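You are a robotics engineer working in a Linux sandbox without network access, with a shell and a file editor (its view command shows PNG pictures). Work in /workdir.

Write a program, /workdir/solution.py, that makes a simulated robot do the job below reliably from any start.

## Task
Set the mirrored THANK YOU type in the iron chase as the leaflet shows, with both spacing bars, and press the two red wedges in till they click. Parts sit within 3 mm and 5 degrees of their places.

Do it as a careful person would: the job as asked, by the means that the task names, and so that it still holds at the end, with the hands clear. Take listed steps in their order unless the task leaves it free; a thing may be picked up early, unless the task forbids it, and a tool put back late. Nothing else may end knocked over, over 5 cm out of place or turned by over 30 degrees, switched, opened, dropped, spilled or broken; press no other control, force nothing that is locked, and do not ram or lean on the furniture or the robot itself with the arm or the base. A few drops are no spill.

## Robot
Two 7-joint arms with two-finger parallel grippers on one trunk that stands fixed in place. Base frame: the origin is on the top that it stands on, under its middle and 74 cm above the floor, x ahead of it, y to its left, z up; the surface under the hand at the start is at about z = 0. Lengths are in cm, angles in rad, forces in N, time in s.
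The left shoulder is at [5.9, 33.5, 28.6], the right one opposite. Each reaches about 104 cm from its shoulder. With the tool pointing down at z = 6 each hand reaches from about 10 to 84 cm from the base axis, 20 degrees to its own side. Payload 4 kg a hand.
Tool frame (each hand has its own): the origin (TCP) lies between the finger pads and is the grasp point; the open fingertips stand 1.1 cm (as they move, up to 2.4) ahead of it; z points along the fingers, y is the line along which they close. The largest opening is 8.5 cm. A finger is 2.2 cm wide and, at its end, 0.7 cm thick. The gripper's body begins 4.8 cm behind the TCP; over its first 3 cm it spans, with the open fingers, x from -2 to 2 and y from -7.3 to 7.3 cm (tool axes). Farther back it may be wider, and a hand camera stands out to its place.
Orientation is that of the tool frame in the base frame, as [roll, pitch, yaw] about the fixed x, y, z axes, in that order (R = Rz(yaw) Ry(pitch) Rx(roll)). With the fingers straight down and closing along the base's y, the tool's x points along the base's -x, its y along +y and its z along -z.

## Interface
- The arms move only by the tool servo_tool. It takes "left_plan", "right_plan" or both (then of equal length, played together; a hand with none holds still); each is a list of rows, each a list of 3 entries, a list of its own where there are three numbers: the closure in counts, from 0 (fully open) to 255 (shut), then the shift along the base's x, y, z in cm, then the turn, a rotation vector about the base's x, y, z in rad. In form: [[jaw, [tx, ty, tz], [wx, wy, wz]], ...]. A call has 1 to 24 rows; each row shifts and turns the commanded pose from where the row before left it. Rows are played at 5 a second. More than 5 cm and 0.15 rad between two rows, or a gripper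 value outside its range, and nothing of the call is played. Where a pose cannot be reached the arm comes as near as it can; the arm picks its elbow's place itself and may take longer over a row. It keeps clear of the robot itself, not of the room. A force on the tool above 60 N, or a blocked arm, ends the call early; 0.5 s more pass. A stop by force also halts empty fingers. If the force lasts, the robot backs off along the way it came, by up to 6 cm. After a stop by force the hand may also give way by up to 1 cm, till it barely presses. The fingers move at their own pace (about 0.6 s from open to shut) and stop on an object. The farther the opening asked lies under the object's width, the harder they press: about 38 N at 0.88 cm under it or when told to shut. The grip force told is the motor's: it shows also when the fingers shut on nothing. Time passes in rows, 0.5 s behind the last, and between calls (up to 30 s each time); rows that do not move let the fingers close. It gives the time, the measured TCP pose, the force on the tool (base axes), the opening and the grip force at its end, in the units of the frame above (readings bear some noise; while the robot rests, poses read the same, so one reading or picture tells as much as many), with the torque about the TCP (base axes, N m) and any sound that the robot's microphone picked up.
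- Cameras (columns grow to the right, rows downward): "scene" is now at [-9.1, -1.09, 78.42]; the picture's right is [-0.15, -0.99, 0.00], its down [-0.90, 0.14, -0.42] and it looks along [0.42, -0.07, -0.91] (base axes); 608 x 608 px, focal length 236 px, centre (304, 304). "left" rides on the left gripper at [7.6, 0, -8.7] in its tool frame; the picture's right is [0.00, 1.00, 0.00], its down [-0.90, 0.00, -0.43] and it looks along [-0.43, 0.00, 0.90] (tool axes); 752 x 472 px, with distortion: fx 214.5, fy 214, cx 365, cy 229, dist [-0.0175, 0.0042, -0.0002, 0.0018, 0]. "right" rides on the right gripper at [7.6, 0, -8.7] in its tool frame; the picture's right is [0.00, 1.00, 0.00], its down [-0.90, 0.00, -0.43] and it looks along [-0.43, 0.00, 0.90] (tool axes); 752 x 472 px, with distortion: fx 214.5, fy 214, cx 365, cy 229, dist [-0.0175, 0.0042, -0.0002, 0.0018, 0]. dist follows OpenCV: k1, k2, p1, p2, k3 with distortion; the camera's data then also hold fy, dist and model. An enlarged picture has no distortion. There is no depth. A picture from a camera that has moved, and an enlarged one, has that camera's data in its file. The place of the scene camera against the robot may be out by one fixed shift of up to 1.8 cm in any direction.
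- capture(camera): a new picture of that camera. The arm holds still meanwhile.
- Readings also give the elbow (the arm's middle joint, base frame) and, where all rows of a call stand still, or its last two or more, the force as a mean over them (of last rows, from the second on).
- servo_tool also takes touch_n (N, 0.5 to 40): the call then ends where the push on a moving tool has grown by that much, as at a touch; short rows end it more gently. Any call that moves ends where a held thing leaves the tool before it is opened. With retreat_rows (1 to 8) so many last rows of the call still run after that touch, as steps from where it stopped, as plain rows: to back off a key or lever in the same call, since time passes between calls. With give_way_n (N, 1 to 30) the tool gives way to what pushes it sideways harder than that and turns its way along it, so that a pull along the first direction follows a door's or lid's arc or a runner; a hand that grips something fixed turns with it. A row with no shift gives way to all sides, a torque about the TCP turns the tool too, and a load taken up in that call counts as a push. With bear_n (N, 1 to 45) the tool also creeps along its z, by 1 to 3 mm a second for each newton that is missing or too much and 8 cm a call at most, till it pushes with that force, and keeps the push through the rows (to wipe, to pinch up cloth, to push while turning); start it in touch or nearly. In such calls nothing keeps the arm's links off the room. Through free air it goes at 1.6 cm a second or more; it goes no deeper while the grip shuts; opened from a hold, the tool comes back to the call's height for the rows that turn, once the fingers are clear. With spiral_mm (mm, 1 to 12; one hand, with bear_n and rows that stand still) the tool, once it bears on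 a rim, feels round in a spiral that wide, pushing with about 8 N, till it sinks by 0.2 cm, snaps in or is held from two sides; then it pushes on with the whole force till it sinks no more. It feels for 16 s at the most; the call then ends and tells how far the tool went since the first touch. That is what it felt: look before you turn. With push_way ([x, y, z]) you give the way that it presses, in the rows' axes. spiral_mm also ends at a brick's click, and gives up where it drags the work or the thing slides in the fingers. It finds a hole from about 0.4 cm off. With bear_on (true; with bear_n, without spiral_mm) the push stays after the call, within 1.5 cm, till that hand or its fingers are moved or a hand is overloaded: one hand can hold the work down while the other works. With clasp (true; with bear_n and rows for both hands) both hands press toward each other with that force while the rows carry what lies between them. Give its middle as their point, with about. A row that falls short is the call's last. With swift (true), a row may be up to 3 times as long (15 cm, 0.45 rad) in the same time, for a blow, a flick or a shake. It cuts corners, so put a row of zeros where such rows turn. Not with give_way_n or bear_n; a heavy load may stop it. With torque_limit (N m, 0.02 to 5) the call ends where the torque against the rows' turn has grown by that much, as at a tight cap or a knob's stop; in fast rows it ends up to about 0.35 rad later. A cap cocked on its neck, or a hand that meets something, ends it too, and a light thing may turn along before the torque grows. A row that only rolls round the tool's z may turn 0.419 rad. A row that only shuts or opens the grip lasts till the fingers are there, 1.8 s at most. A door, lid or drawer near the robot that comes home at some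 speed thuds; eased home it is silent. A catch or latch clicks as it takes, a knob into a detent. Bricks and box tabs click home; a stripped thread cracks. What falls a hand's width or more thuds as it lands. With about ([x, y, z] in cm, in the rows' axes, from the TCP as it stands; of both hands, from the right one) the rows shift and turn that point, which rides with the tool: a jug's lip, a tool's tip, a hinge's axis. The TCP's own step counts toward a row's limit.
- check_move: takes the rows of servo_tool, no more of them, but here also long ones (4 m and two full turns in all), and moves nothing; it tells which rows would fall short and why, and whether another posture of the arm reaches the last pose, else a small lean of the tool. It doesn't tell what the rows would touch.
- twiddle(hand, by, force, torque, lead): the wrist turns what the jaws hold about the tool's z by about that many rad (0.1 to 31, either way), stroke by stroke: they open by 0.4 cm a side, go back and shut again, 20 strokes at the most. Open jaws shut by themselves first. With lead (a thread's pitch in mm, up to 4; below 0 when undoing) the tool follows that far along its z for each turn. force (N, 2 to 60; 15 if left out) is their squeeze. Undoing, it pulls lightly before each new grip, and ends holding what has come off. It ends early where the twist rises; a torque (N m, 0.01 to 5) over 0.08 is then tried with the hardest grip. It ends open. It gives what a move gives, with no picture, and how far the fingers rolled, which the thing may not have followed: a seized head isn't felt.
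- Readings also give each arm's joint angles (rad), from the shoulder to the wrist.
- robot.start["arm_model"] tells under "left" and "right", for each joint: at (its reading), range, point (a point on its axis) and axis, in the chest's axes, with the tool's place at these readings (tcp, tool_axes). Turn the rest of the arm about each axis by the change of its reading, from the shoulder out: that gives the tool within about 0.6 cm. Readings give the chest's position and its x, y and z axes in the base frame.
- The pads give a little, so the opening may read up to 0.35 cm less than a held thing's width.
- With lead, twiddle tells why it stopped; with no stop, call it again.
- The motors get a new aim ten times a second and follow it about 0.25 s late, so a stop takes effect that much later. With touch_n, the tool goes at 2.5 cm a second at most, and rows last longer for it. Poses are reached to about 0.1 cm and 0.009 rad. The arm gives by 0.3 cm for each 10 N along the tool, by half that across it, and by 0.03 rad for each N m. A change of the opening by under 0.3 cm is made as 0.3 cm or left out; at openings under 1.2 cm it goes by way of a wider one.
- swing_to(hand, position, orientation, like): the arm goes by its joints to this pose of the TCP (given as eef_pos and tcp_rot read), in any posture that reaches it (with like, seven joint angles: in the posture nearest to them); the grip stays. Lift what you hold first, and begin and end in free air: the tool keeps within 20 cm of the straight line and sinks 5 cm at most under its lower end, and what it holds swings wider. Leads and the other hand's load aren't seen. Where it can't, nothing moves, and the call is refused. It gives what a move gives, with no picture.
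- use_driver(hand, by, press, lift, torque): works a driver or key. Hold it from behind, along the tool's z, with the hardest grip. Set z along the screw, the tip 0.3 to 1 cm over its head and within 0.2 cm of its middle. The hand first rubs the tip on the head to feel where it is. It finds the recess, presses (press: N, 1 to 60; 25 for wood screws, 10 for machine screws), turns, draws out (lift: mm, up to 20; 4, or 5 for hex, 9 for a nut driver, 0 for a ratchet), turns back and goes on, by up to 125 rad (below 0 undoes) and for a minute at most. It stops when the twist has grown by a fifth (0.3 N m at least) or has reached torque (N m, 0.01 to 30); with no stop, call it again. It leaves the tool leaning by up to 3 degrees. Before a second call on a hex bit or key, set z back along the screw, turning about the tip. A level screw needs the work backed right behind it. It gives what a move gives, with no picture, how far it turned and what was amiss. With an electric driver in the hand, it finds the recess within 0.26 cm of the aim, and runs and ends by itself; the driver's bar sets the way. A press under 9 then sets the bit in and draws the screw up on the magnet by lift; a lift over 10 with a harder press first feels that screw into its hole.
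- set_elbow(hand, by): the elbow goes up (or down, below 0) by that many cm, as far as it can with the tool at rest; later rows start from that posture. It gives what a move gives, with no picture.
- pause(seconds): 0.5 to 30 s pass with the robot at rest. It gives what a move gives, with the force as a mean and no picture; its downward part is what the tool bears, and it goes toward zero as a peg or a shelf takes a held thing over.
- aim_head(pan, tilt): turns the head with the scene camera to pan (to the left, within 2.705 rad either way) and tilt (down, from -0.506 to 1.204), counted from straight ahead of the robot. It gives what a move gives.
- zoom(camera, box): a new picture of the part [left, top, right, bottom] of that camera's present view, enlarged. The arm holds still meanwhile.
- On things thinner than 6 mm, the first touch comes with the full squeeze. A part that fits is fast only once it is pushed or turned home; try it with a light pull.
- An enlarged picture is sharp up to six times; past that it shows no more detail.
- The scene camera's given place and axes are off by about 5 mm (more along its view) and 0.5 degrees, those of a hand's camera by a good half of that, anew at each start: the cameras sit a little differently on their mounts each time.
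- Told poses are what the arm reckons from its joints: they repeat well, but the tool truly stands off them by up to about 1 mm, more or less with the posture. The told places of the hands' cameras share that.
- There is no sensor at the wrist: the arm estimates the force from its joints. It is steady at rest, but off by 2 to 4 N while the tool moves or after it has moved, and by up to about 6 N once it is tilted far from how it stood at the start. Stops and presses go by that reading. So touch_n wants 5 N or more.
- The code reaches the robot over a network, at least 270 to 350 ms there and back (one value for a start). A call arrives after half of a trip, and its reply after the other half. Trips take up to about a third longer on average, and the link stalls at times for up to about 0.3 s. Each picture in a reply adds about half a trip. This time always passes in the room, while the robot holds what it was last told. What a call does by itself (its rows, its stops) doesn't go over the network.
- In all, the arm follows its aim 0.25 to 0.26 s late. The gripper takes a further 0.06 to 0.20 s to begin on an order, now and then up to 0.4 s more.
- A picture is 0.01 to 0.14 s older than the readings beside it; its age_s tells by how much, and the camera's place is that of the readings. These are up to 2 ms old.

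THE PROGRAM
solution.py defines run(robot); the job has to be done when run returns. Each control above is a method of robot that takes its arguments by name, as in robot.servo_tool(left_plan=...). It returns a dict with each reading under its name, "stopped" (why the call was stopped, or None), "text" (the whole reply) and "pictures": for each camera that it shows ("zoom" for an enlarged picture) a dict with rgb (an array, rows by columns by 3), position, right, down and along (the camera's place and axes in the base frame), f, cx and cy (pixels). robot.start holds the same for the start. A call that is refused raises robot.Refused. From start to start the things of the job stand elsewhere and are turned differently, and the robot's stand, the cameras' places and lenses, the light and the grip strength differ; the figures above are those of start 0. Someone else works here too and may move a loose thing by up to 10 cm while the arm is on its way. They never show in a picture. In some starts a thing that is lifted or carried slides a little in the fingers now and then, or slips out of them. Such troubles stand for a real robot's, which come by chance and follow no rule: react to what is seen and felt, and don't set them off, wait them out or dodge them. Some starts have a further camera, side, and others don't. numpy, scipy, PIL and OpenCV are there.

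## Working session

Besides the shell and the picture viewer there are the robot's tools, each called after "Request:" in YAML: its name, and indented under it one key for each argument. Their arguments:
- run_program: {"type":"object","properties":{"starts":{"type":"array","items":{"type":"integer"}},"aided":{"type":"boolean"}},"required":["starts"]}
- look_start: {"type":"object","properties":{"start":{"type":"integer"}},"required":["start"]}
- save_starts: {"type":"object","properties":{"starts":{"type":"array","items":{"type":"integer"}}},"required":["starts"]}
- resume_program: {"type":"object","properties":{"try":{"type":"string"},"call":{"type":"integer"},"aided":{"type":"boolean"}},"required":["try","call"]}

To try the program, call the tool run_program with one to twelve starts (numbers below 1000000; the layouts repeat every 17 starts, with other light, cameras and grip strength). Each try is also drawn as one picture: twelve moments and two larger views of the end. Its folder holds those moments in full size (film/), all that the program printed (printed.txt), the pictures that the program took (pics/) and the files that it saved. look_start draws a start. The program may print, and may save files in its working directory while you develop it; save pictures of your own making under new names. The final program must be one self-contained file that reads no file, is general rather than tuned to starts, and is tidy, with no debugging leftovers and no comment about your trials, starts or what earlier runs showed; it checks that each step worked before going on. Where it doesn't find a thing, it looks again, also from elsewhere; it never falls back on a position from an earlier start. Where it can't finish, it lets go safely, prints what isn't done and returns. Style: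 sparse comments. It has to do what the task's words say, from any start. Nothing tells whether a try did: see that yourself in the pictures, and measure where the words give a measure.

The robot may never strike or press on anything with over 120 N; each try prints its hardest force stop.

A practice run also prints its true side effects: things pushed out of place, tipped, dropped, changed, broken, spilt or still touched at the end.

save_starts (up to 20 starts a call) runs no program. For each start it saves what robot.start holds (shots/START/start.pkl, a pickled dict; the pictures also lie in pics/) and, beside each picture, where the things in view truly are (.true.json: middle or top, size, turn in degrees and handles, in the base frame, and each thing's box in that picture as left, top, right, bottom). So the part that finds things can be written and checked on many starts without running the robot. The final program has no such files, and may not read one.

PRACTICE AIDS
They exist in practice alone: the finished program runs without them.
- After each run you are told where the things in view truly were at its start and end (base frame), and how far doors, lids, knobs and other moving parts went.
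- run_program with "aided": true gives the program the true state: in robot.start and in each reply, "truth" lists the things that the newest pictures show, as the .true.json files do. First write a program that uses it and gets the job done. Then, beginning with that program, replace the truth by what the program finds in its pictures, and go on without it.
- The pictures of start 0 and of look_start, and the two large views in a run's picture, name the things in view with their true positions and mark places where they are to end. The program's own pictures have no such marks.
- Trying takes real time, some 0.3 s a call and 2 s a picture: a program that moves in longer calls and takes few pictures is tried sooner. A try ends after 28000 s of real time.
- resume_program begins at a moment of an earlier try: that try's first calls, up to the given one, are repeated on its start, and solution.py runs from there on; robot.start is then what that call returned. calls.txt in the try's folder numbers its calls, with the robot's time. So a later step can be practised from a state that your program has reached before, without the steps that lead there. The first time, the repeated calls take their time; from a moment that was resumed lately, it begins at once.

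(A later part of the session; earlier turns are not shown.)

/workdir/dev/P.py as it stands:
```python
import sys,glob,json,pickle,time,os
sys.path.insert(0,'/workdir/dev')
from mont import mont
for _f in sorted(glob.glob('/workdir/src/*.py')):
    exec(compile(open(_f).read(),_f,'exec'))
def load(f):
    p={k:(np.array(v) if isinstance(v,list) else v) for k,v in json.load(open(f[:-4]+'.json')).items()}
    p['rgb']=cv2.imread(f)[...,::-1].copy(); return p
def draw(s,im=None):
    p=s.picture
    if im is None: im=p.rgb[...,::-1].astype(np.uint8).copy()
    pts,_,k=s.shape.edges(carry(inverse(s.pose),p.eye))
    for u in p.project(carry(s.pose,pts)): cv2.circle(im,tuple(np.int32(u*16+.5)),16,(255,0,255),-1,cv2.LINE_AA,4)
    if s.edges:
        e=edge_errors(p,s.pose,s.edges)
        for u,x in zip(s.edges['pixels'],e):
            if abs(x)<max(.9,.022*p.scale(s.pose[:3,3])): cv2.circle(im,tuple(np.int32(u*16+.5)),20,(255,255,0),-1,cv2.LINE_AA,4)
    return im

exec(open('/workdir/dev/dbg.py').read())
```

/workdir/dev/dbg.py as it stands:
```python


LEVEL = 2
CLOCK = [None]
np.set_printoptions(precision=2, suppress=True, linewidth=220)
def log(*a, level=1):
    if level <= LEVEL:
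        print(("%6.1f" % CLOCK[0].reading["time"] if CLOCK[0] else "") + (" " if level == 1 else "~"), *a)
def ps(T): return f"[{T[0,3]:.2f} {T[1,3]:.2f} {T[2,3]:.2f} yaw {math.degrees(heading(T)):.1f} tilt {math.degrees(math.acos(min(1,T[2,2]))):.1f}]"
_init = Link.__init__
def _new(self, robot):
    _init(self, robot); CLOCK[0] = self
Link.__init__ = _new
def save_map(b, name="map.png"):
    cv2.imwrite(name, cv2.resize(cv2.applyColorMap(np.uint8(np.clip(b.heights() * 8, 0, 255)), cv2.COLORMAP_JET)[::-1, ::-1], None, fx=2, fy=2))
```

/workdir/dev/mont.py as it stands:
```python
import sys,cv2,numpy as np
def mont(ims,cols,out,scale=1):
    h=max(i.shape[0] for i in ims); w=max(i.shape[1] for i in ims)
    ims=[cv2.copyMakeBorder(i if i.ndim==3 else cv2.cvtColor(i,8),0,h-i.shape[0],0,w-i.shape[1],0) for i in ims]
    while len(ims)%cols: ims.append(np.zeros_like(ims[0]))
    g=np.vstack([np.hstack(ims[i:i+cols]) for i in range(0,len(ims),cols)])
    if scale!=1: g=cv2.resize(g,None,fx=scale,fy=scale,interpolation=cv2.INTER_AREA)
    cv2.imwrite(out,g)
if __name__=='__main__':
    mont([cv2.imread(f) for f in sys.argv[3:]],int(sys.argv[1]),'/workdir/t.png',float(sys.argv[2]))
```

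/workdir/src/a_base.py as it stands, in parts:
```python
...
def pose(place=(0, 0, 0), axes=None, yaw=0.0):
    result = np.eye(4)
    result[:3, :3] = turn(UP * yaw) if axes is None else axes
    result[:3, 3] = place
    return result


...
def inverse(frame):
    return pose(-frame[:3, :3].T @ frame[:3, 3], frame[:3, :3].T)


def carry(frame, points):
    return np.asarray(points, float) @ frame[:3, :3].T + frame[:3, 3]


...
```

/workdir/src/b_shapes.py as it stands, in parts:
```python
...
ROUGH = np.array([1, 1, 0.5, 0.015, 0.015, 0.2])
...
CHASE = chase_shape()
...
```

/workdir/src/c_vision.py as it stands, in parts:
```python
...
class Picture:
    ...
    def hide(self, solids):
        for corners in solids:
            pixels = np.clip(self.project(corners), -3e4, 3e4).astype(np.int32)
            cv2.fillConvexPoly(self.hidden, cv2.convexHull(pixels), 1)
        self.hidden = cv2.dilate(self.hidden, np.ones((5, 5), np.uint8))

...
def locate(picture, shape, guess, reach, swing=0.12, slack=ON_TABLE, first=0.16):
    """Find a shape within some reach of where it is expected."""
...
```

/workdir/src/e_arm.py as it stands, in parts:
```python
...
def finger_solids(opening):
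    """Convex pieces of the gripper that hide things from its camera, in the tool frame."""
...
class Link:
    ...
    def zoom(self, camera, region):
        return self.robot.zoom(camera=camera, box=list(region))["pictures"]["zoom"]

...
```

Request:
run_program:
  starts: [0,9]

```text
start 0: the program ran to its end; ended at 89 s after 55 calls; force stops 0; side effects: none; picture: runs/009_start0/film.png
truly, at the start (base frame, cm): iron chase middle [33.9, -4.0, 0.9], turned 180.0 degrees; letter t block middle [13.8, -3.9, 1.2], turned 67.0 degrees; letter h block middle [23.3, 11.8, 1.2], turned -14.0 degrees; letter a block middle [16.3, -20.6, 1.2], turned -99.0 degrees; letter n block middle [33.0, 16.2, 1.2], turned -32.0 degrees; letter k block middle [21.4, 24.6, 1.2], turned -148.0 degrees; star block middle [27.2, 20.4, 1.2], turned -167.0 degrees; letter y block middle [21.0, -15.4, 1.2], turned -172.0 degrees; letter o block middle [17.9, 30.4, 1.2], turned 47.0 degrees; letter u block middle [45.8, -30.0, 1.2], turned -119.0 degrees; heart block middle [38.2, -21.0, 1.2], turned -176.0 degrees; spacing bar middle [41.1, 16.7, 0.7], turned -88.0 degrees; spacing bar middle [47.2, 17.4, 0.7], turned -100.0 degrees; red wedge middle [29.7, -29.1, 1.1], turned 3.0 degrees; red wedge middle [46.8, -2.6, 1.1], turned -40.0 degrees; stamp handle middle [48.0, -39.0, 3.8], turned 90.0 degrees
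truly, at the end (base frame, cm): iron chase middle [33.9, -4.0, 0.9], turned 180.0 degrees; letter t block middle [13.8, -3.9, 1.2], turned 67.0 degrees; letter h block middle [23.3, 11.8, 1.2], turned -14.0 degrees; letter a block middle [16.3, -20.6, 1.2], turned -99.0 degrees; letter n block middle [33.0, 16.2, 1.2], turned -32.0 degrees; letter k block middle [21.4, 24.6, 1.2], turned -148.0 degrees; star block middle [27.2, 20.4, 1.2], turned -167.0 degrees; letter y block middle [21.0, -15.4, 1.2], turned -172.0 degrees; letter o block middle [17.9, 30.4, 1.2], turned 47.0 degrees; letter u block middle [45.8, -30.0, 1.2], turned -119.0 degrees; heart block middle [38.2, -21.0, 1.2], turned -176.0 degrees; spacing bar middle [41.1, 16.7, 0.7], turned -88.0 degrees; spacing bar middle [47.2, 17.4, 0.7], turned -100.0 degrees; red wedge middle [29.7, -29.1, 1.1], turned 3.0 degrees; red wedge middle [46.8, -2.6, 1.1], turned -40.0 degrees; green stamp block middle [26.0, -51.3, 1.5], turned 90.0 degrees
, 0.23), ('heart', 0.22), ('T', 0.2), ('wedge', 0.29), ('bar', 0.34)] [('bar', 0.49, 0.14)]
  54.0~     id [ 7.33 29.3 ] [('U', 0.09), ('heart', 0.08), ('H', 0.08), ('wedge', 0.11), ('bar', 0.25)] []
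  54.0~     id [ 0.03 -3.31] [('U', 0.21), ('H', 0.21), ('heart', 0.2), ('wedge', 0.15), ('bar', 0.32)] [('bar', 0.27, 0.17)]
  54.0~     id [1.   2.53] [('Y', 0.26), ('H', 0.25), ('N', 0.24), ('wedge', 0.16), ('bar', 0.32)] [('bar', 0.19, 0.17)]
  54.0~     id [53.09 28.82] [('U', 0.16), ('O', 0.16), ('heart', 0.15), ('wedge', 0.24), ('bar', 0.37)] [('bar', 0.22, -0.01)]
  54.0  LACK [] [] cpu 26.983103635
  54.0  PART H [23.39 11.78 0.00 yaw -13.4 tilt 0.0] 0.98
  54.0  PART K [21.45 24.48 0.00 yaw -148.1 tilt 0.0] 0.9
  54.0  PART star [27.27 20.36 0.00 yaw -167.3 tilt 0.0] 0.91
  54.0  PART N [33.03 16.18 0.00 yaw -31.4 tilt 0.0] 0.99
  54.0  PART wedge [29.88 -28.55 0.00 yaw 2.2 tilt 0.0] 0.86
  54.0  PART heart [38.30 -20.73 0.00 yaw -176.1 tilt 0.0] 1.0
  54.0  PART U [45.96 -30.15 0.00 yaw -119.3 tilt 0.0] 0.95
  54.0  PART Y [21.16 -15.32 0.00 yaw -171.9 tilt 0.0] 0.92
  54.0  PART wedge [46.70 -2.41 0.00 yaw -39.9 tilt 0.0] 0.99
  54.0  PART bar [41.33 16.48 0.00 yaw -88.4 tilt 0.0] 0.93
  54.0  PART bar [47.21 17.56 0.00 yaw 80.5 tilt 0.0] 1.0
  54.0  PART bar [54.91 -49.84 0.00 yaw -89.8 tilt 0.0] 0.94
  54.0  PART T [13.51 -4.08 0.00 yaw 67.5 tilt 0.0] 0.85
  54.0  PART O [17.57 30.42 0.00 yaw 47.2 tilt 0.0] 0.87
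  54.0  PART A [16.07 -20.57 0.00 yaw -99.4 tilt 0.0] 0.95
  54.0~    go left [37.92 -4.79 10.  ] cost 0.0 top 33.0
  69.5~    miss [ 0.28 -0.44 -0.06] [ 0.37  0.85 -0.87  1.61  0.73  1.03  1.86]
  69.5~   chase [33.95 -4.13 -0.07 yaw -180.0 tilt 0.2] 0.91
  69.5~    go left [31.58 -0.87 10.  ] cost 0.0 top 10.1
  76.1~    miss [-0.39  0.37 -0.35] [ 0.74  0.56 -0.25  1.87  0.2   0.73 -0.18]
  76.1    chase [33.79 -3.91 -0.07 yaw -180.0 tilt 0.2] 0.85
  76.1~    go left [33.61 -8.05 10.  ] cost 0.0 top 10.1
  82.7~    miss [ 0.11 -0.92  0.04] [ 1.24  0.69  0.41  1.64 -0.33  0.89 -2.17]
  82.7    chase [33.76 -4.15 -0.09 yaw -180.0 tilt 0.2] 0.85
  82.7   mount left [  79.91  -69.34 -118.97    0.48   -1.01   -0.75] [33.83 -4.04 -0.00 yaw -180.0 tilt 0.0] [('[33.84 -4.04 -0.00 yaw -180.0 tilt 0.0]', 0.91), ('[33.82 -4.04 -0.00 yaw -180.0 tilt 0.0]', 0.86), ('[33.83 -4.03 -0.00 yaw -180.0 tilt 0.0]', 0.84)]
  82.7~    go left [35.73 29.   44.  ] cost 0.0 top 44.0
  88.2~    miss [-0.12  0.11  0.13] [ 0.64 -0.04  0.48  1.47  0.02  1.71 -0.02]

start 9: the program crashed; ended at 76 s after 49 calls; force stops 0; side effects: none; picture: runs/009_start9/film.png
truly, at the start (base frame, cm): iron chase middle [33.5, 47.1, 0.9], turned -96.0 degrees; letter t block middle [42.4, 18.8, 1.2], turned -150.0 degrees; letter h block middle [11.0, 55.3, 1.2], turned -70.0 degrees; letter a block middle [28.5, 33.9, 1.2], turned 123.0 degrees; letter n block middle [57.5, 73.1, 1.2], turned -55.0 degrees; letter k block middle [17.3, 48.3, 1.2], turned -157.0 degrees; star block middle [42.9, 72.0, 1.2], turned -99.0 degrees; letter y block middle [41.6, 29.6, 1.2], turned 152.0 degrees; letter o block middle [26.9, 60.0, 1.2], turned 71.0 degrees; letter u block middle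 [49.1, 31.1, 1.2], turned 35.0 degrees; heart block middle [48.3, 42.2, 1.2], turned -49.0 degrees; spacing bar middle [22.1, 69.8, 0.7], turned 147.0 degrees; spacing bar middle [48.7, 63.0, 0.7], turned 87.0 degrees; red wedge middle [25.2, 24.1, 1.1], turned 90.0 degrees; red wedge middle [15.4, 36.6, 1.1], turned -98.0 degrees; stamp handle middle [42.0, 5.5, 3.8], turned 90.0 degrees
truly, at the end (base frame, cm): iron chase middle [33.5, 47.1, 0.9], turned -96.0 degrees; letter t block middle [42.4, 18.8, 1.2], turned -150.0 degrees; letter h block middle [11.0, 55.3, 1.2], turned -70.0 degrees; letter a block middle [28.5, 33.9, 1.2], turned 123.0 degrees; letter n block middle [57.5, 73.1, 1.2], turned -55.0 degrees; letter k block middle [17.3, 48.3, 1.2], turned -157.0 degrees; star block middle [42.9, 72.0, 1.2], turned -99.0 degrees; letter y block middle [41.6, 29.6, 1.2], turned 152.0 degrees; letter o block middle [26.9, 60.0, 1.2], turned 71.0 degrees; letter u block middle [49.1, 31.1, 1.2], turned 35.0 degrees; heart block middle [48.3, 42.2, 1.2], turned -49.0 degrees; spacing bar middle [22.1, 69.8, 0.7], turned 147.0 degrees; spacing bar middle [48.7, 63.0, 0.7], turned 87.0 degrees; red wedge middle [25.2, 24.1, 1.1], turned 90.0 degrees; red wedge middle [15.4, 36.6, 1.1], turned -98.0 degrees; leaflet middle [63.4, 45.5, 13.3], turned -90.0 degrees
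, 0.34), ('star', 0.32), ('U', 0.31), ('wedge', 0.48), ('bar', 0.47)] [('heart', 0.34, 0.17), ('star', 0.36, 0.17), ('U', 0.37, 0.12), ('wedge', 0.59, 0.12), ('bar', 0.45, 0.1)]
  58.5~     id [40.97 11.82] [('heart', 0.32), ('star', 0.28), ('U', 0.27), ('wedge', 0.43), ('bar', 0.42)] [('heart', 0.34, 0.24), ('wedge', 0.57, -0.06), ('bar', 0.43, -0.08)]
  58.5~     id [35.13 12.8 ] [('heart', 0.3), ('O', 0.3), ('T', 0.28), ('wedge', 0.4), ('bar', 0.35)] [('heart', 0.32, 0.13), ('wedge', 0.53, 0.13), ('bar', 0.52, -0.08)]
  58.5~     id [40.97  5.49] [('T', 0.25), ('heart', 0.24), ('star', 0.23), ('wedge', 0.32), ('bar', 0.38)] [('wedge', 0.31, 0.26), ('bar', 0.52, -0.08)]
  58.5~     id [-5.28 46.39] [('heart', 0.19), ('star', 0.18), ('T', 0.18), ('wedge', 0.27), ('bar', 0.37)] [('bar', 0.51, 0.2)]
  58.5  LACK [] [] cpu 30.55930946
  58.5  PART H [10.88 55.00 0.00 yaw -69.2 tilt 0.0] 0.99
  58.5  PART K [17.22 48.14 0.00 yaw -156.7 tilt 0.0] 0.98
  58.5  PART star [42.60 71.94 0.00 yaw -98.8 tilt 0.0] 0.97
  58.5  PART N [57.15 73.20 0.00 yaw -54.2 tilt 0.0] 0.94
  58.5  PART wedge [15.38 36.68 0.00 yaw 82.7 tilt 0.0] 0.81
  58.5  PART A [28.45 33.94 0.00 yaw 123.4 tilt 0.0] 0.91
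  58.5  PART O [26.90 59.78 0.00 yaw 71.4 tilt 0.0] 0.97
  58.5  PART bar [22.10 69.44 0.00 yaw -32.3 tilt 0.0] 1.0
  58.5  PART wedge [25.46 24.71 0.00 yaw 90.1 tilt 0.0] 0.87
  58.5  PART T [42.65 19.19 0.00 yaw -150.9 tilt 0.0] 0.93
  58.5  PART U [49.44 31.49 0.00 yaw 35.1 tilt 0.0] 0.81
  58.5  PART Y [41.91 29.90 0.00 yaw 151.6 tilt 0.0] 0.88
  58.5  PART heart [48.52 42.31 0.00 yaw -49.8 tilt 0.0] 0.86
  58.5  PART bar [48.69 63.32 0.00 yaw 87.8 tilt 0.0] 0.98
  58.5~    go left [34.87 50.75 10.  ] cost 0.0 top 33.0
  75.7~    miss [-0.14 -0.06  0.19] [-0.98  0.48 -0.57  2.13  0.44  0.65  2.04]
  75.7    chase [33.74 46.79 0.33 yaw -95.3 tilt 0.5] 0.59
Traceback (most recent call last):
  File "solution.py", line 1055, in run
    b.calibrate(b.left)
    ~~~~~~~~~~~^^^^^^^^
  File "solution.py", line 1021, in calibrate
    sightings.append(self.sight_chase(arm, 1.2))
                     ~~~~~~~~~~~~~~~~^^^^^^^^^^
  File "solution.py", line 1008, in sight_chase
    raise Trouble("the chase is not where it was")
<run_path>.Trouble: the chase is not where it was
```

```bash
cd /workdir; for d in $(ls -d runs/* | tail -2); do echo == $d; grep -v '~' $d/printed.txt | cut -c1-260; done
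```

```text
== runs/009_start0
   0.0    chase None
   0.0    chase ('[33.99 -4.07 -0.16 yaw -180.0 tilt 0.0]', 0.9052718281745911)
   0.0    found H [23.39 11.78 0.00 yaw -13.4 tilt 0.0] 0.98
   0.0    found K [21.45 24.48 0.00 yaw -148.1 tilt 0.0] 0.9
   0.0    found star [27.27 20.36 0.00 yaw -167.3 tilt 0.0] 0.91
   0.0    found N [33.03 16.18 0.00 yaw -31.4 tilt 0.0] 0.99
   0.0    found wedge [29.88 -28.55 0.00 yaw 2.2 tilt 0.0] 0.86
   0.0    found heart [38.30 -20.73 0.00 yaw -176.1 tilt 0.0] 1.0
   0.0    found U [45.96 -30.15 0.00 yaw -119.3 tilt 0.0] 0.95
   0.0    found Y [21.16 -15.32 0.00 yaw -171.9 tilt 0.0] 0.92
   0.0    found wedge [46.70 -2.41 0.00 yaw -39.9 tilt 0.0] 0.99
   0.0    found bar [41.33 16.48 0.00 yaw -88.4 tilt 0.0] 0.93
   0.0    found bar [47.21 17.56 0.00 yaw 80.5 tilt 0.0] 1.0
   0.0    found bar [54.91 -49.84 0.00 yaw -89.8 tilt 0.0] 0.94
  43.1   view left [41.65 28.   33.  ]
  43.1    found T [13.51 -4.08 0.00 yaw 67.5 tilt 0.0] 0.85
  43.1    found O [17.57 30.42 0.00 yaw 47.2 tilt 0.0] 0.87
  54.0   view left [32.61  8.74 33.  ]
  54.0    found A [16.07 -20.57 0.00 yaw -99.4 tilt 0.0] 0.95
  54.0  LACK [] [] cpu 26.983103635
  54.0  PART H [23.39 11.78 0.00 yaw -13.4 tilt 0.0] 0.98
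  54.0  PART K [21.45 24.48 0.00 yaw -148.1 tilt 0.0] 0.9
  54.0  PART star [27.27 20.36 0.00 yaw -167.3 tilt 0.0] 0.91
  54.0  PART N [33.03 16.18 0.00 yaw -31.4 tilt 0.0] 0.99
  54.0  PART wedge [29.88 -28.55 0.00 yaw 2.2 tilt 0.0] 0.86
  54.0  PART heart [38.30 -20.73 0.00 yaw -176.1 tilt 0.0] 1.0
  54.0  PART U [45.96 -30.15 0.00 yaw -119.3 tilt 0.0] 0.95
  54.0  PART Y [21.16 -15.32 0.00 yaw -171.9 tilt 0.0] 0.92
  54.0  PART wedge [46.70 -2.41 0.00 yaw -39.9 tilt 0.0] 0.99
  54.0  PART bar [41.33 16.48 0.00 yaw -88.4 tilt 0.0] 0.93
  54.0  PART bar [47.21 17.56 0.00 yaw 80.5 tilt 0.0] 1.0
  54.0  PART bar [54.91 -49.84 0.00 yaw -89.8 tilt 0.0] 0.94
  54.0  PART T [13.51 -4.08 0.00 yaw 67.5 tilt 0.0] 0.85
  54.0  PART O [17.57 30.42 0.00 yaw 47.2 tilt 0.0] 0.87
  54.0  PART A [16.07 -20.57 0.00 yaw -99.4 tilt 0.0] 0.95
  76.1    chase [33.79 -3.91 -0.07 yaw -180.0 tilt 0.2] 0.85
  82.7    chase [33.76 -4.15 -0.09 yaw -180.0 tilt 0.2] 0.85
  82.7   mount left [  79.91  -69.34 -118.97    0.48   -1.01   -0.75] [33.83 -4.04 -0.00 yaw -180.0 tilt 0.0] [('[33.84 -4.04 -0.00 yaw -180.0 tilt 0.0]', 0.91), ('[33.82 -4.04 -0.00 yaw -180.0 tilt 0.0]', 0.86), ('[33.83 -4.03 -0.00 yaw -180.0 tilt 0.0]', 0.8
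== runs/009_start9
   0.0    chase ('[33.47 47.00 0.49 yaw -95.4 tilt 0.2]', 0.9732722043991089)
   0.0    found H [10.88 55.00 0.00 yaw -69.2 tilt 0.0] 0.99
   0.0    found K [17.22 48.14 0.00 yaw -156.7 tilt 0.0] 0.98
   0.0    found star [42.60 71.94 0.00 yaw -98.8 tilt 0.0] 0.97
   0.0    found bar [48.55 63.31 0.00 yaw 87.7 tilt 0.0] 0.94
   0.0    found N [57.15 73.20 0.00 yaw -54.2 tilt 0.0] 0.94
   0.0    found wedge [15.38 36.68 0.00 yaw 82.7 tilt 0.0] 0.81
   0.0    found A [28.45 33.94 0.00 yaw 123.4 tilt 0.0] 0.91
   0.0    found O [26.90 59.78 0.00 yaw 71.4 tilt 0.0] 0.97
   0.0    found bar [22.10 69.44 0.00 yaw -32.3 tilt 0.0] 1.0
   0.0    found wedge [25.46 24.71 0.00 yaw 90.1 tilt 0.0] 0.87
   0.0    found T [42.65 19.19 0.00 yaw -150.9 tilt 0.0] 0.93
   0.0    found U [49.44 31.49 0.00 yaw 35.1 tilt 0.0] 0.81
   0.0    found Y [41.91 29.90 0.00 yaw 151.6 tilt 0.0] 0.88
   0.0    found heart [48.52 42.31 0.00 yaw -49.8 tilt 0.0] 0.86
  44.5   view left [16.07 67.56 33.  ]
  44.5    found bar [48.69 63.32 0.00 yaw 87.8 tilt 0.0] 0.98
  58.5   view left [33.82 55.83 33.  ]
  58.5  LACK [] [] cpu 30.55930946
  58.5  PART H [10.88 55.00 0.00 yaw -69.2 tilt 0.0] 0.99
  58.5  PART K [17.22 48.14 0.00 yaw -156.7 tilt 0.0] 0.98
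  58.5  PART star [42.60 71.94 0.00 yaw -98.8 tilt 0.0] 0.97
  58.5  PART N [57.15 73.20 0.00 yaw -54.2 tilt 0.0] 0.94
  58.5  PART wedge [15.38 36.68 0.00 yaw 82.7 tilt 0.0] 0.81
  58.5  PART A [28.45 33.94 0.00 yaw 123.4 tilt 0.0] 0.91
  58.5  PART O [26.90 59.78 0.00 yaw 71.4 tilt 0.0] 0.97
  58.5  PART bar [22.10 69.44 0.00 yaw -32.3 tilt 0.0] 1.0
  58.5  PART wedge [25.46 24.71 0.00 yaw 90.1 tilt 0.0] 0.87
  58.5  PART T [42.65 19.19 0.00 yaw -150.9 tilt 0.0] 0.93
  58.5  PART U [49.44 31.49 0.00 yaw 35.1 tilt 0.0] 0.81
  58.5  PART Y [41.91 29.90 0.00 yaw 151.6 tilt 0.0] 0.88
  58.5  PART heart [48.52 42.31 0.00 yaw -49.8 tilt 0.0] 0.86
  58.5  PART bar [48.69 63.32 0.00 yaw 87.8 tilt 0.0] 0.98
  75.7    chase [33.74 46.79 0.33 yaw -95.3 tilt 0.5] 0.59
Traceback (most recent call last):
  File "solution.py", line 1055, in run
    b.calibrate(b.left)
  File "solution.py", line 1021, in calibrate
    sightings.append(self.sight_chase(arm, 1.2))
  File "solution.py", line 1008, in sight_chase
    raise Trouble("the chase is not where it was")
<run_path>.Trouble: the chase is not where it was
```

```bash
cd /workdir && ls runs/009_start9/pics | grep png | tr '\n' ' '; cat > dev/g11.py <<'E'
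from P import *
def go(f,C,out):
    p=Picture(load(f)); tool=p.told@inverse(pose((7.6,0,-8.7),np.array([[0,1,0],[-0.903,0,-0.43],[-0.43,0,0.903]]).T))
    p.hide([carry(tool,s) for s in finger_solids(8.52)])
    s=locate(p,CHASE,C,1.2,.05,ROUGH,.25); print(ps(s.pose),s.support)
    cv2.imwrite(out,draw(s))
f=sorted(glob.glob('runs/009_start9/pics/*zoom.png'))
go(f[-1],pose((33.47,47,0),yaw=math.radians(-95.4)),'/tmp/a.png')
f=sorted(glob.glob('runs/009_start0/pics/*zoom.png'))
for i in (2,3,4): go(f[-i],pose((33.99,-4.07,0),yaw=math.pi),f'/tmp/a{i}.png')
E
python3 dev/g11.py;  python3 dev/mont.py 2 1.25 /tmp/a.png /tmp/a2.png /tmp/a3.png /tmp/a4.png
```

```text
000_left.png 000_right.png 000_scene.png 001_zoom.png 002_zoom.png 003_zoom.png 004_zoom.png 005_zoom.png 007_zoom.png 008_zoom.png 009_zoom.png 010_zoom.png 012_zoom.png 013_zoom.png 014_zoom.png 015_zoom.png 016_zoom.png 018_zoom.png 019_zoom.png 020_zoom.png 022_zoom.png 023_zoom.png 024_zoom.png 025_zoom.png 034_zoom.png 035_zoom.png 036_zoom.png 037_zoom.png 038_zoom.png 040_zoom.png 041_zoom.png 042_zoom.png 043_scene.png 046_zoom.png 047_zoom.png 048_zoom.png 050_zoom.png 051_zoom.png 052_zoom.png 053_zoom.png 055_zoom.png 060_zoom.png [33.74 46.79 0.33 yaw -95.3 tilt 0.5] 0.5991241931915283
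[33.76 -4.15 -0.09 yaw -180.0 tilt 0.2] 0.8509441614151001
[33.79 -3.91 -0.07 yaw -180.0 tilt 0.2] 0.8513569831848145
[33.95 -4.13 -0.07 yaw -180.0 tilt 0.2] 0.9082568287849426
```

View /workdir/t.png

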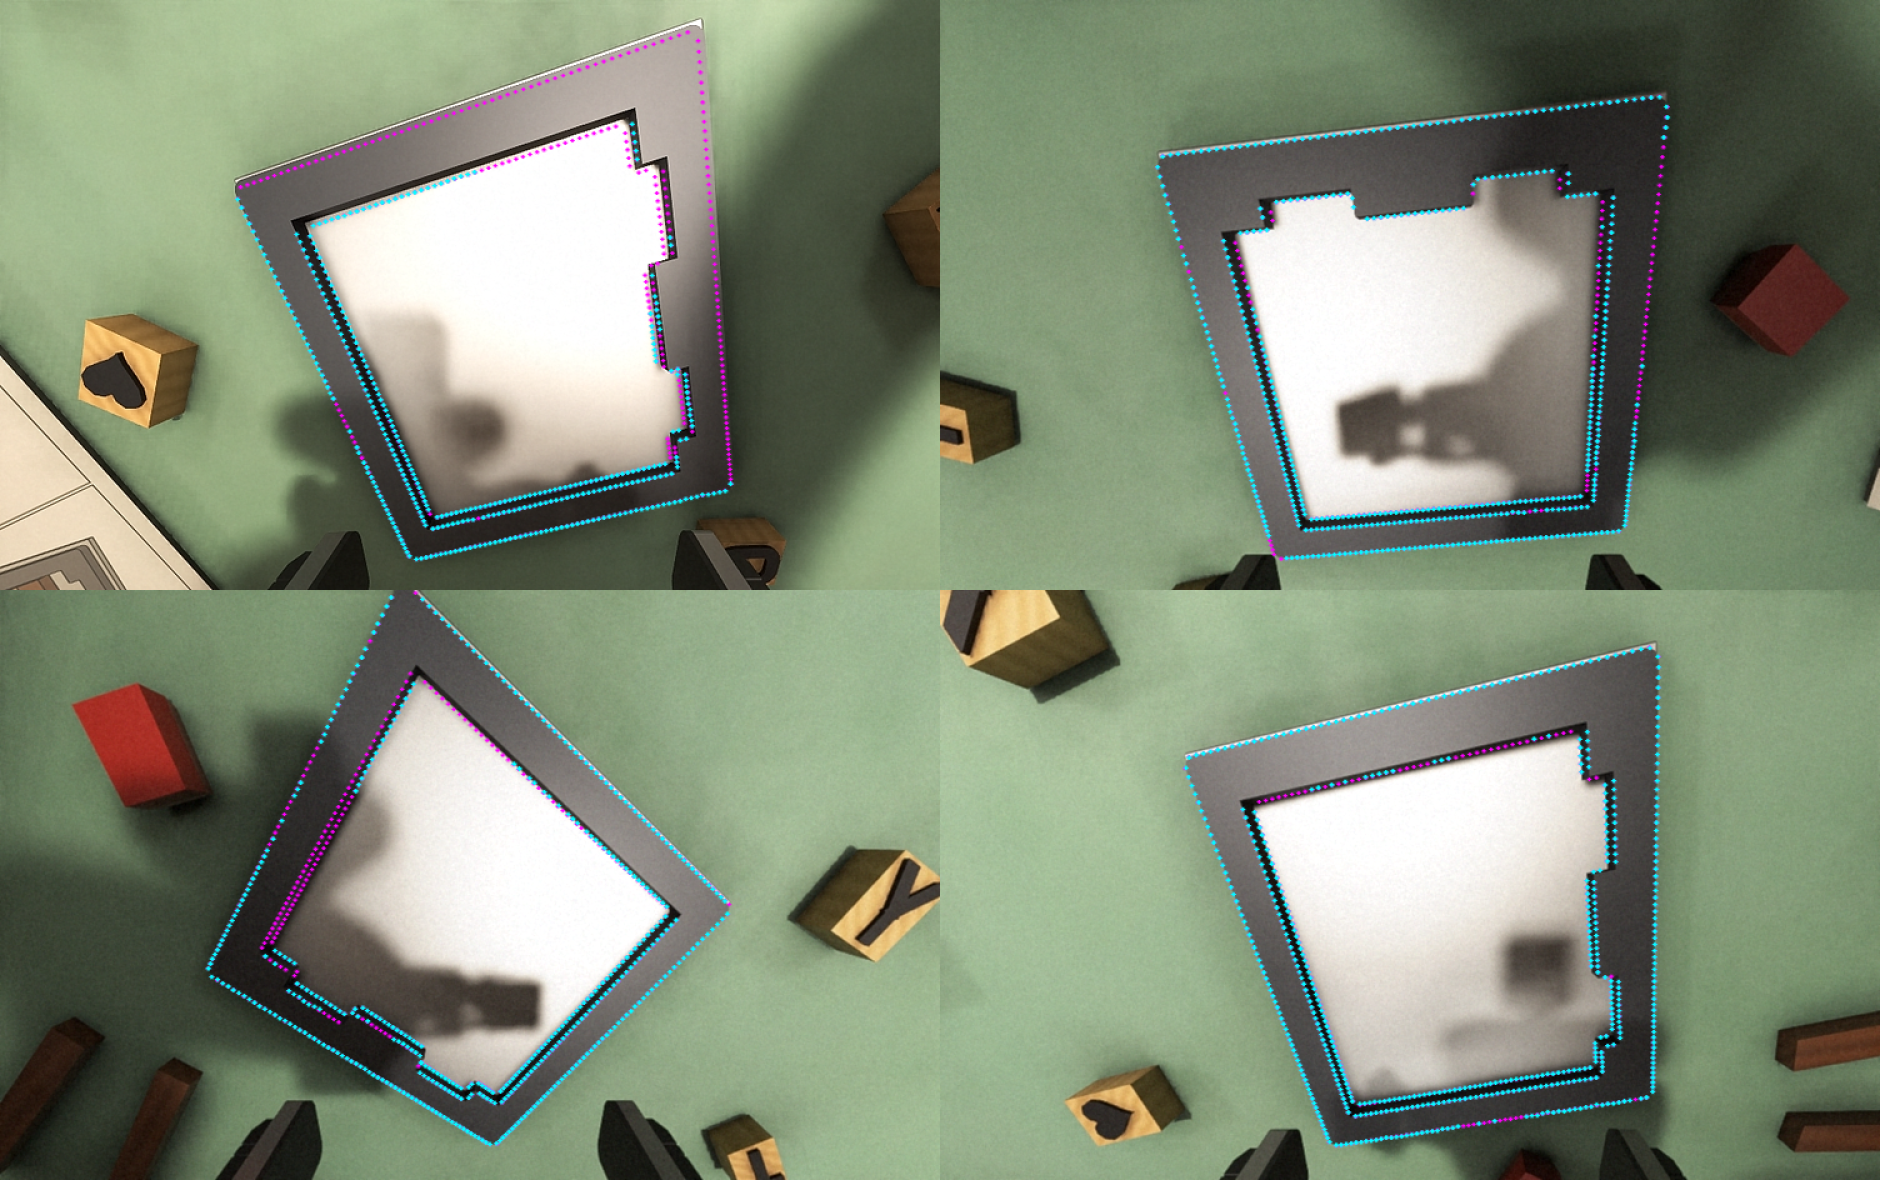

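```bash
cd /workdir; ls; ls src dev; wc -l src/*.py; cat src/a_base.py src/b_shapes.py
```

```text
dev
ov.py
ov0.png
ov1.png
pics
runs
shots
solution.py
src
start0
t.png
t2.png
dev:
P.py
blocks.pkl
dbg.py
e1.py
e2.py
e3.py
e4.py
e5.py
e6.py
g1.py
g10.py
g11.py
g2.py
g3.py
g4.py
g5.py
g6.py
g7.py
g8.py
g9.py
mont.py
mounts.pkl
xlib.py

src:
a_base.py
b_shapes.py
c_vision.py
d_table.py
e_arm.py
f_bench.py
   75 src/a_base.py
  141 src/b_shapes.py
  218 src/c_vision.py
  135 src/d_table.py
  233 src/e_arm.py
  227 src/f_bench.py
 1029 total
"""Set the mirrored THANK YOU type in the iron chase and lock it with the two wedges.

Lengths are in cm and angles in rad. Poses are 4 x 4 matrices.
"""
import copy
import itertools
import math

import cv2
import numpy as np
from numpy.lib.stride_tricks import sliding_window_view
from scipy.ndimage import gaussian_filter1d
from scipy.optimize import least_squares
from scipy.spatial.transform import Rotation

UP = np.array([0.0, 0.0, 1.0])


# ---------------------------------------------------------------- geometry

def turn(vector):
    return cv2.Rodrigues(np.array(vector, float))[0]


def rotvec(matrix):
    return Rotation.from_matrix(matrix).as_rotvec()


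def pose(place=(0, 0, 0), axes=None, yaw=0.0):
    result = np.eye(4)
    result[:3, :3] = turn(UP * yaw) if axes is None else axes
    result[:3, 3] = place
    return result


def offset(six):
    return pose(six[:3], turn(six[3:6]))


def shifted(frame, by):
    return pose(frame[:3, 3] + by, frame[:3, :3])


def inverse(frame):
    return pose(-frame[:3, :3].T @ frame[:3, 3], frame[:3, :3].T)


def carry(frame, points):
    return np.asarray(points, float) @ frame[:3, :3].T + frame[:3, 3]


def heading(frame):
    return math.atan2(frame[1, 0], frame[0, 0])


def wrap(angle):
    return (angle + math.pi) % math.tau - math.pi


def gap(first, second):
    return float(np.linalg.norm(first[:2, 3] - second[:2, 3]))


def rectangle(width, depth):
    return np.array([[-1, -1], [1, -1], [1, 1], [-1, 1]]) * [width / 2, depth / 2]


def box(xs, ys, zs):
    return np.array(list(itertools.product(xs, ys, zs)), float)


def lifted(points, z):
    points = np.asarray(points, float)
    return np.concatenate([points, np.full(points.shape[:-1] + (1,), z)], -1)


# ---------------------------------------------------------------- the things

# Each kind of edge has a tone (a mix of log colours) that rises toward its inside.
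WARM, GLYPH, IRON, CREASE = range(4)
TONES = np.float32([[1, -0.5, -0.5], [-1.4, 0.5, 0.5], [0, -1, 0], [0.34, 0.33, 0.33]])
EDGE_FLOOR = np.float32([0.015, 0.025, 0.03, 0.02])
EDGE_WEIGHT = np.float32([1.0, 1.0, 1.0, 0.4])
MOUNT_SLACK = np.array([0.1, 0.1, 0.1, 0.002, 0.002, 0.002])
ON_TABLE = np.array([1, 1, 1e-3, 1e-4, 1e-4, 0.2])
ROUGH = np.array([1, 1, 0.5, 0.015, 0.015, 0.2])

FLOOR, RIM = 0.8, 1.8
INNER_X, HEAD_Y, TONGUE_Y, NOTCH_Y = 6.53, 6.29, -5.48, -6.28
NOTCH_X = (1.97, 5.03)
BLOCK_DEPTH, SHOULDER, TYPE_HIGH = 3.4, 2.0, 2.25


class Prism:
    """Upright walls over closed outlines that have their material on the left."""

    def __init__(self, outlines, low, high, kind, spacing, walls=True, trim=0.06, taper=0.0):
        self.outlines = [np.array(o, float) for o in outlines]
        self.low, self.high, self.kind, self.walls, self.taper = low, high, kind, walls, taper
        points, ways = [], []
        for outline in self.outlines:
            for a, b in zip(outline, np.roll(outline, -1, 0)):
                length = np.linalg.norm(b - a)
                count = max(1, round((length - 2 * trim) / spacing))
                along = trim + (np.arange(count) + 0.5) / count * (length - 2 * trim)
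                points += [a + (b - a) * s / length for s in along]
                ways += [(b - a) / length] * count
        self.points, self.ways = np.array(points), np.array(ways)
        self.cover = np.zeros((360, 360), np.uint8)
        cv2.fillPoly(self.cover, [np.int32(o * 20 + 180.5) for o in self.outlines], 1)
        self.cover = cv2.erode(self.cover, np.ones((3, 3), np.uint8))

    def hides(self, points, eye):
        share = (self.high - points[:, 2:]) / (eye[2] - points[:, 2:])
        index = np.clip((points[:, :2] + share * (eye - points)[:, :2]) * 20 + 180.5, 0, 359).astype(int)
        return (share[:, 0] > 1e-6) & (self.cover[index[:, 1], index[:, 0]] > 0)

    def edges(self, eye):
        sight = eye[:2] - self.points
        facing = (sight[:, 0] * self.ways[:, 1] - sight[:, 1] * self.ways[:, 0]) / (eye[2] - self.high)
        points = lifted(self.points, self.high)
        points[facing > 0, 2] = self.low
        if self.taper:
            foot = facing > self.taper / self.low
            points[foot] = lifted(self.points[foot] - self.taper * self.ways[foot, ::-1] * [1, -1], 0)
        ways, kinds = lifted(self.ways, 0), np.full(len(points), self.kind)
        crease = (facing * (self.high - self.low) > 0.25) & self.walls
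        return (np.r_[points, lifted(self.points[crease], self.high)], np.r_[ways, ways[crease]],
                np.r_[kinds, np.full(crease.sum(), CREASE)])


class Shape:
    def __init__(self, name, size, prisms, symmetry=1, least_seen=0.6):
        self.name, self.size, self.prisms = name, np.array(size), prisms
        self.symmetry, self.least_seen = symmetry, least_seen
        self.height, self.neighbours = size[2], []
        self.radius = math.hypot(size[0], size[1]) / 2
        self.corners = box((-size[0] / 2, size[0] / 2), (-size[1] / 2, size[1] / 2), (0, size[2]))

    def edges(self, eye):
        points, ways, kinds = (np.concatenate(part) for part in zip(*(p.edges(eye) for p in self.prisms)))
        keep = ~np.any([p.hides(points, eye) for p in self.prisms], 0)
        for other, into in self.neighbours:
            keep &= ~other.covers(carry(into, points), carry(into, eye))
        return points[keep], ways[keep], kinds[keep]

    def covers(self, points, eye):
        """Which points lie against this shape or behind it."""
        if self.prisms[0].kind == IRON:
            return self.prisms[0].hides(points, eye)
        body = self.size * [0.5, 0.5, 0] + [0.12, 0.12, self.prisms[0].high + 0.05]
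        limits = (np.array([body * [-1, -1, 0] - UP, body])[:, None] - points) / (eye - points + 1e-9)
        behind = np.maximum(limits.min(0).max(1), 0) < limits.max(0).min(1)
        return behind | self.prisms[-1].hides(points, eye)

    def among(self, frame, others):
        """This shape at a pose where other (shape, pose) pairs hide some of its edges."""
        nested = copy.copy(self)
        nested.neighbours = [(other, inverse(place) @ frame) for other, place in others]
        return nested

    def hull(self, margin=0.0):
        return self.corners + margin * np.sign(self.corners) * [1, 1, 0]


def chase_shape():
    near, far = NOTCH_X
    side = [(INNER_X, HEAD_Y), (INNER_X, TONGUE_Y), (far, TONGUE_Y), (far, NOTCH_Y), (near, NOTCH_Y), (near, TONGUE_Y)]
    opening = side + [(-x, y) for x, y in side[::-1]]
    iron = Prism([rectangle(16.0, 15.4), opening], FLOOR, RIM, IRON, 0.25, trim=0.15)
    return Shape("chase", (16.8, 16.2, RIM), [iron], least_seen=0.25)


def mirrored(half):
    return half + [(-x, y) for x, y in half[::-1] if x]


def spun(half):
    return half + [(-x, -y) for x, y in half]


def bowl(x, y, radius):
    return [(x - radius * (1 - math.sin(a)), y + radius * (1 - math.cos(a))) for a in np.linspace(0, math.pi / 2, 5)]


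def ring(x, y, radius):
    lower = bowl(x, -y, radius)
    return mirrored(lower + [(u, -v) for u, v in lower[::-1]])


def block_shape(name, width, *outlines, symmetry=1):
    body = Prism([rectangle(width, BLOCK_DEPTH)], 0, SHOULDER, WARM, 0.16)
    face = Prism(outlines, SHOULDER, TYPE_HIGH, GLYPH, 0.14, walls=False)
    return Shape(name, (width, BLOCK_DEPTH, TYPE_HIGH), [body, face], symmetry)


CHASE = chase_shape()
BLOCKS = {shape.name: shape for shape in (
    block_shape("T", 2.36, mirrored([(0.3, -1.5), (0.3, 0.9), (1.01, 0.9), (1.01, 1.5)])),
    block_shape("H", 2.61, mirrored([(0.53, -0.3), (0.53, -1.5), (1.13, -1.5), (1.13, 1.5), (0.53, 1.5), (0.53, 0.3)]),
                symmetry=2),
    block_shape("A", 2.81, mirrored([(0.48, -0.96), (0.63, -1.5), (1.24, -1.5), (0.41, 1.5)]),
                [(0, 0.73), (0.33, -0.45), (-0.33, -0.45)]),
    block_shape("N", 2.69, spun([(0.57, 0.38), (0.57, -1.5), (1.17, -1.5), (1.17, 1.5), (0.55, 1.5)]), symmetry=2),
    block_shape("K", 2.46, [(1.07, -1.5), (1.07, 1.5), (0.47, 1.5), (0.47, 0.27), (-0.44, 1.5), (-1.1, 1.5),
                            (-0.3, 0.28), (-1.1, -1.5), (-0.47, -1.5), (0.11, -0.3), (0.47, -0.79), (0.47, -1.5)]),
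    block_shape("star", 2.5, [(r * math.sin(a), r * math.cos(a) - 0.1) for r, a in
                              zip(itertools.cycle((1.13, 0.48)), -np.arange(10) * math.pi / 5)]),
    block_shape("Y", 2.76, mirrored([(0.3, -1.5), (0.3, -0.2), (1.25, 1.5), (0.59, 1.5), (0, 0.5)])),
    block_shape("O", 2.63, ring(1.15, 1.5, 0.84), ring(0.55, 0.9, 0.24)[::-1], symmetry=2),
    block_shape("U", 2.44, mirrored(bowl(1.05, -1.5, 0.84) + [(1.05, 1.5), (0.45, 1.5)] + bowl(0.45, -0.9, 0.24)[::-1])),
    block_shape("heart", 2.6, mirrored([(0, -1.12), (0.2, -0.81), (0.94, 0), (1.08, 0.42), (0.94, 0.85),
                                         (0.57, 1.05), (0.22, 0.95), (0, 0.69)])),
)}
BAR = Shape("bar", (12.93, 1.6, 1.3), [Prism([rectangle(12.93, 1.6)], 0, 1.3, WARM, 0.2)], 2)
WEDGE = Shape("wedge", (3.0, 2.4, 2.2), [Prism([rectangle(3.0, 2.4)], 0.9, 2.2, WARM, 0.12, taper=0.2)], 2)
```

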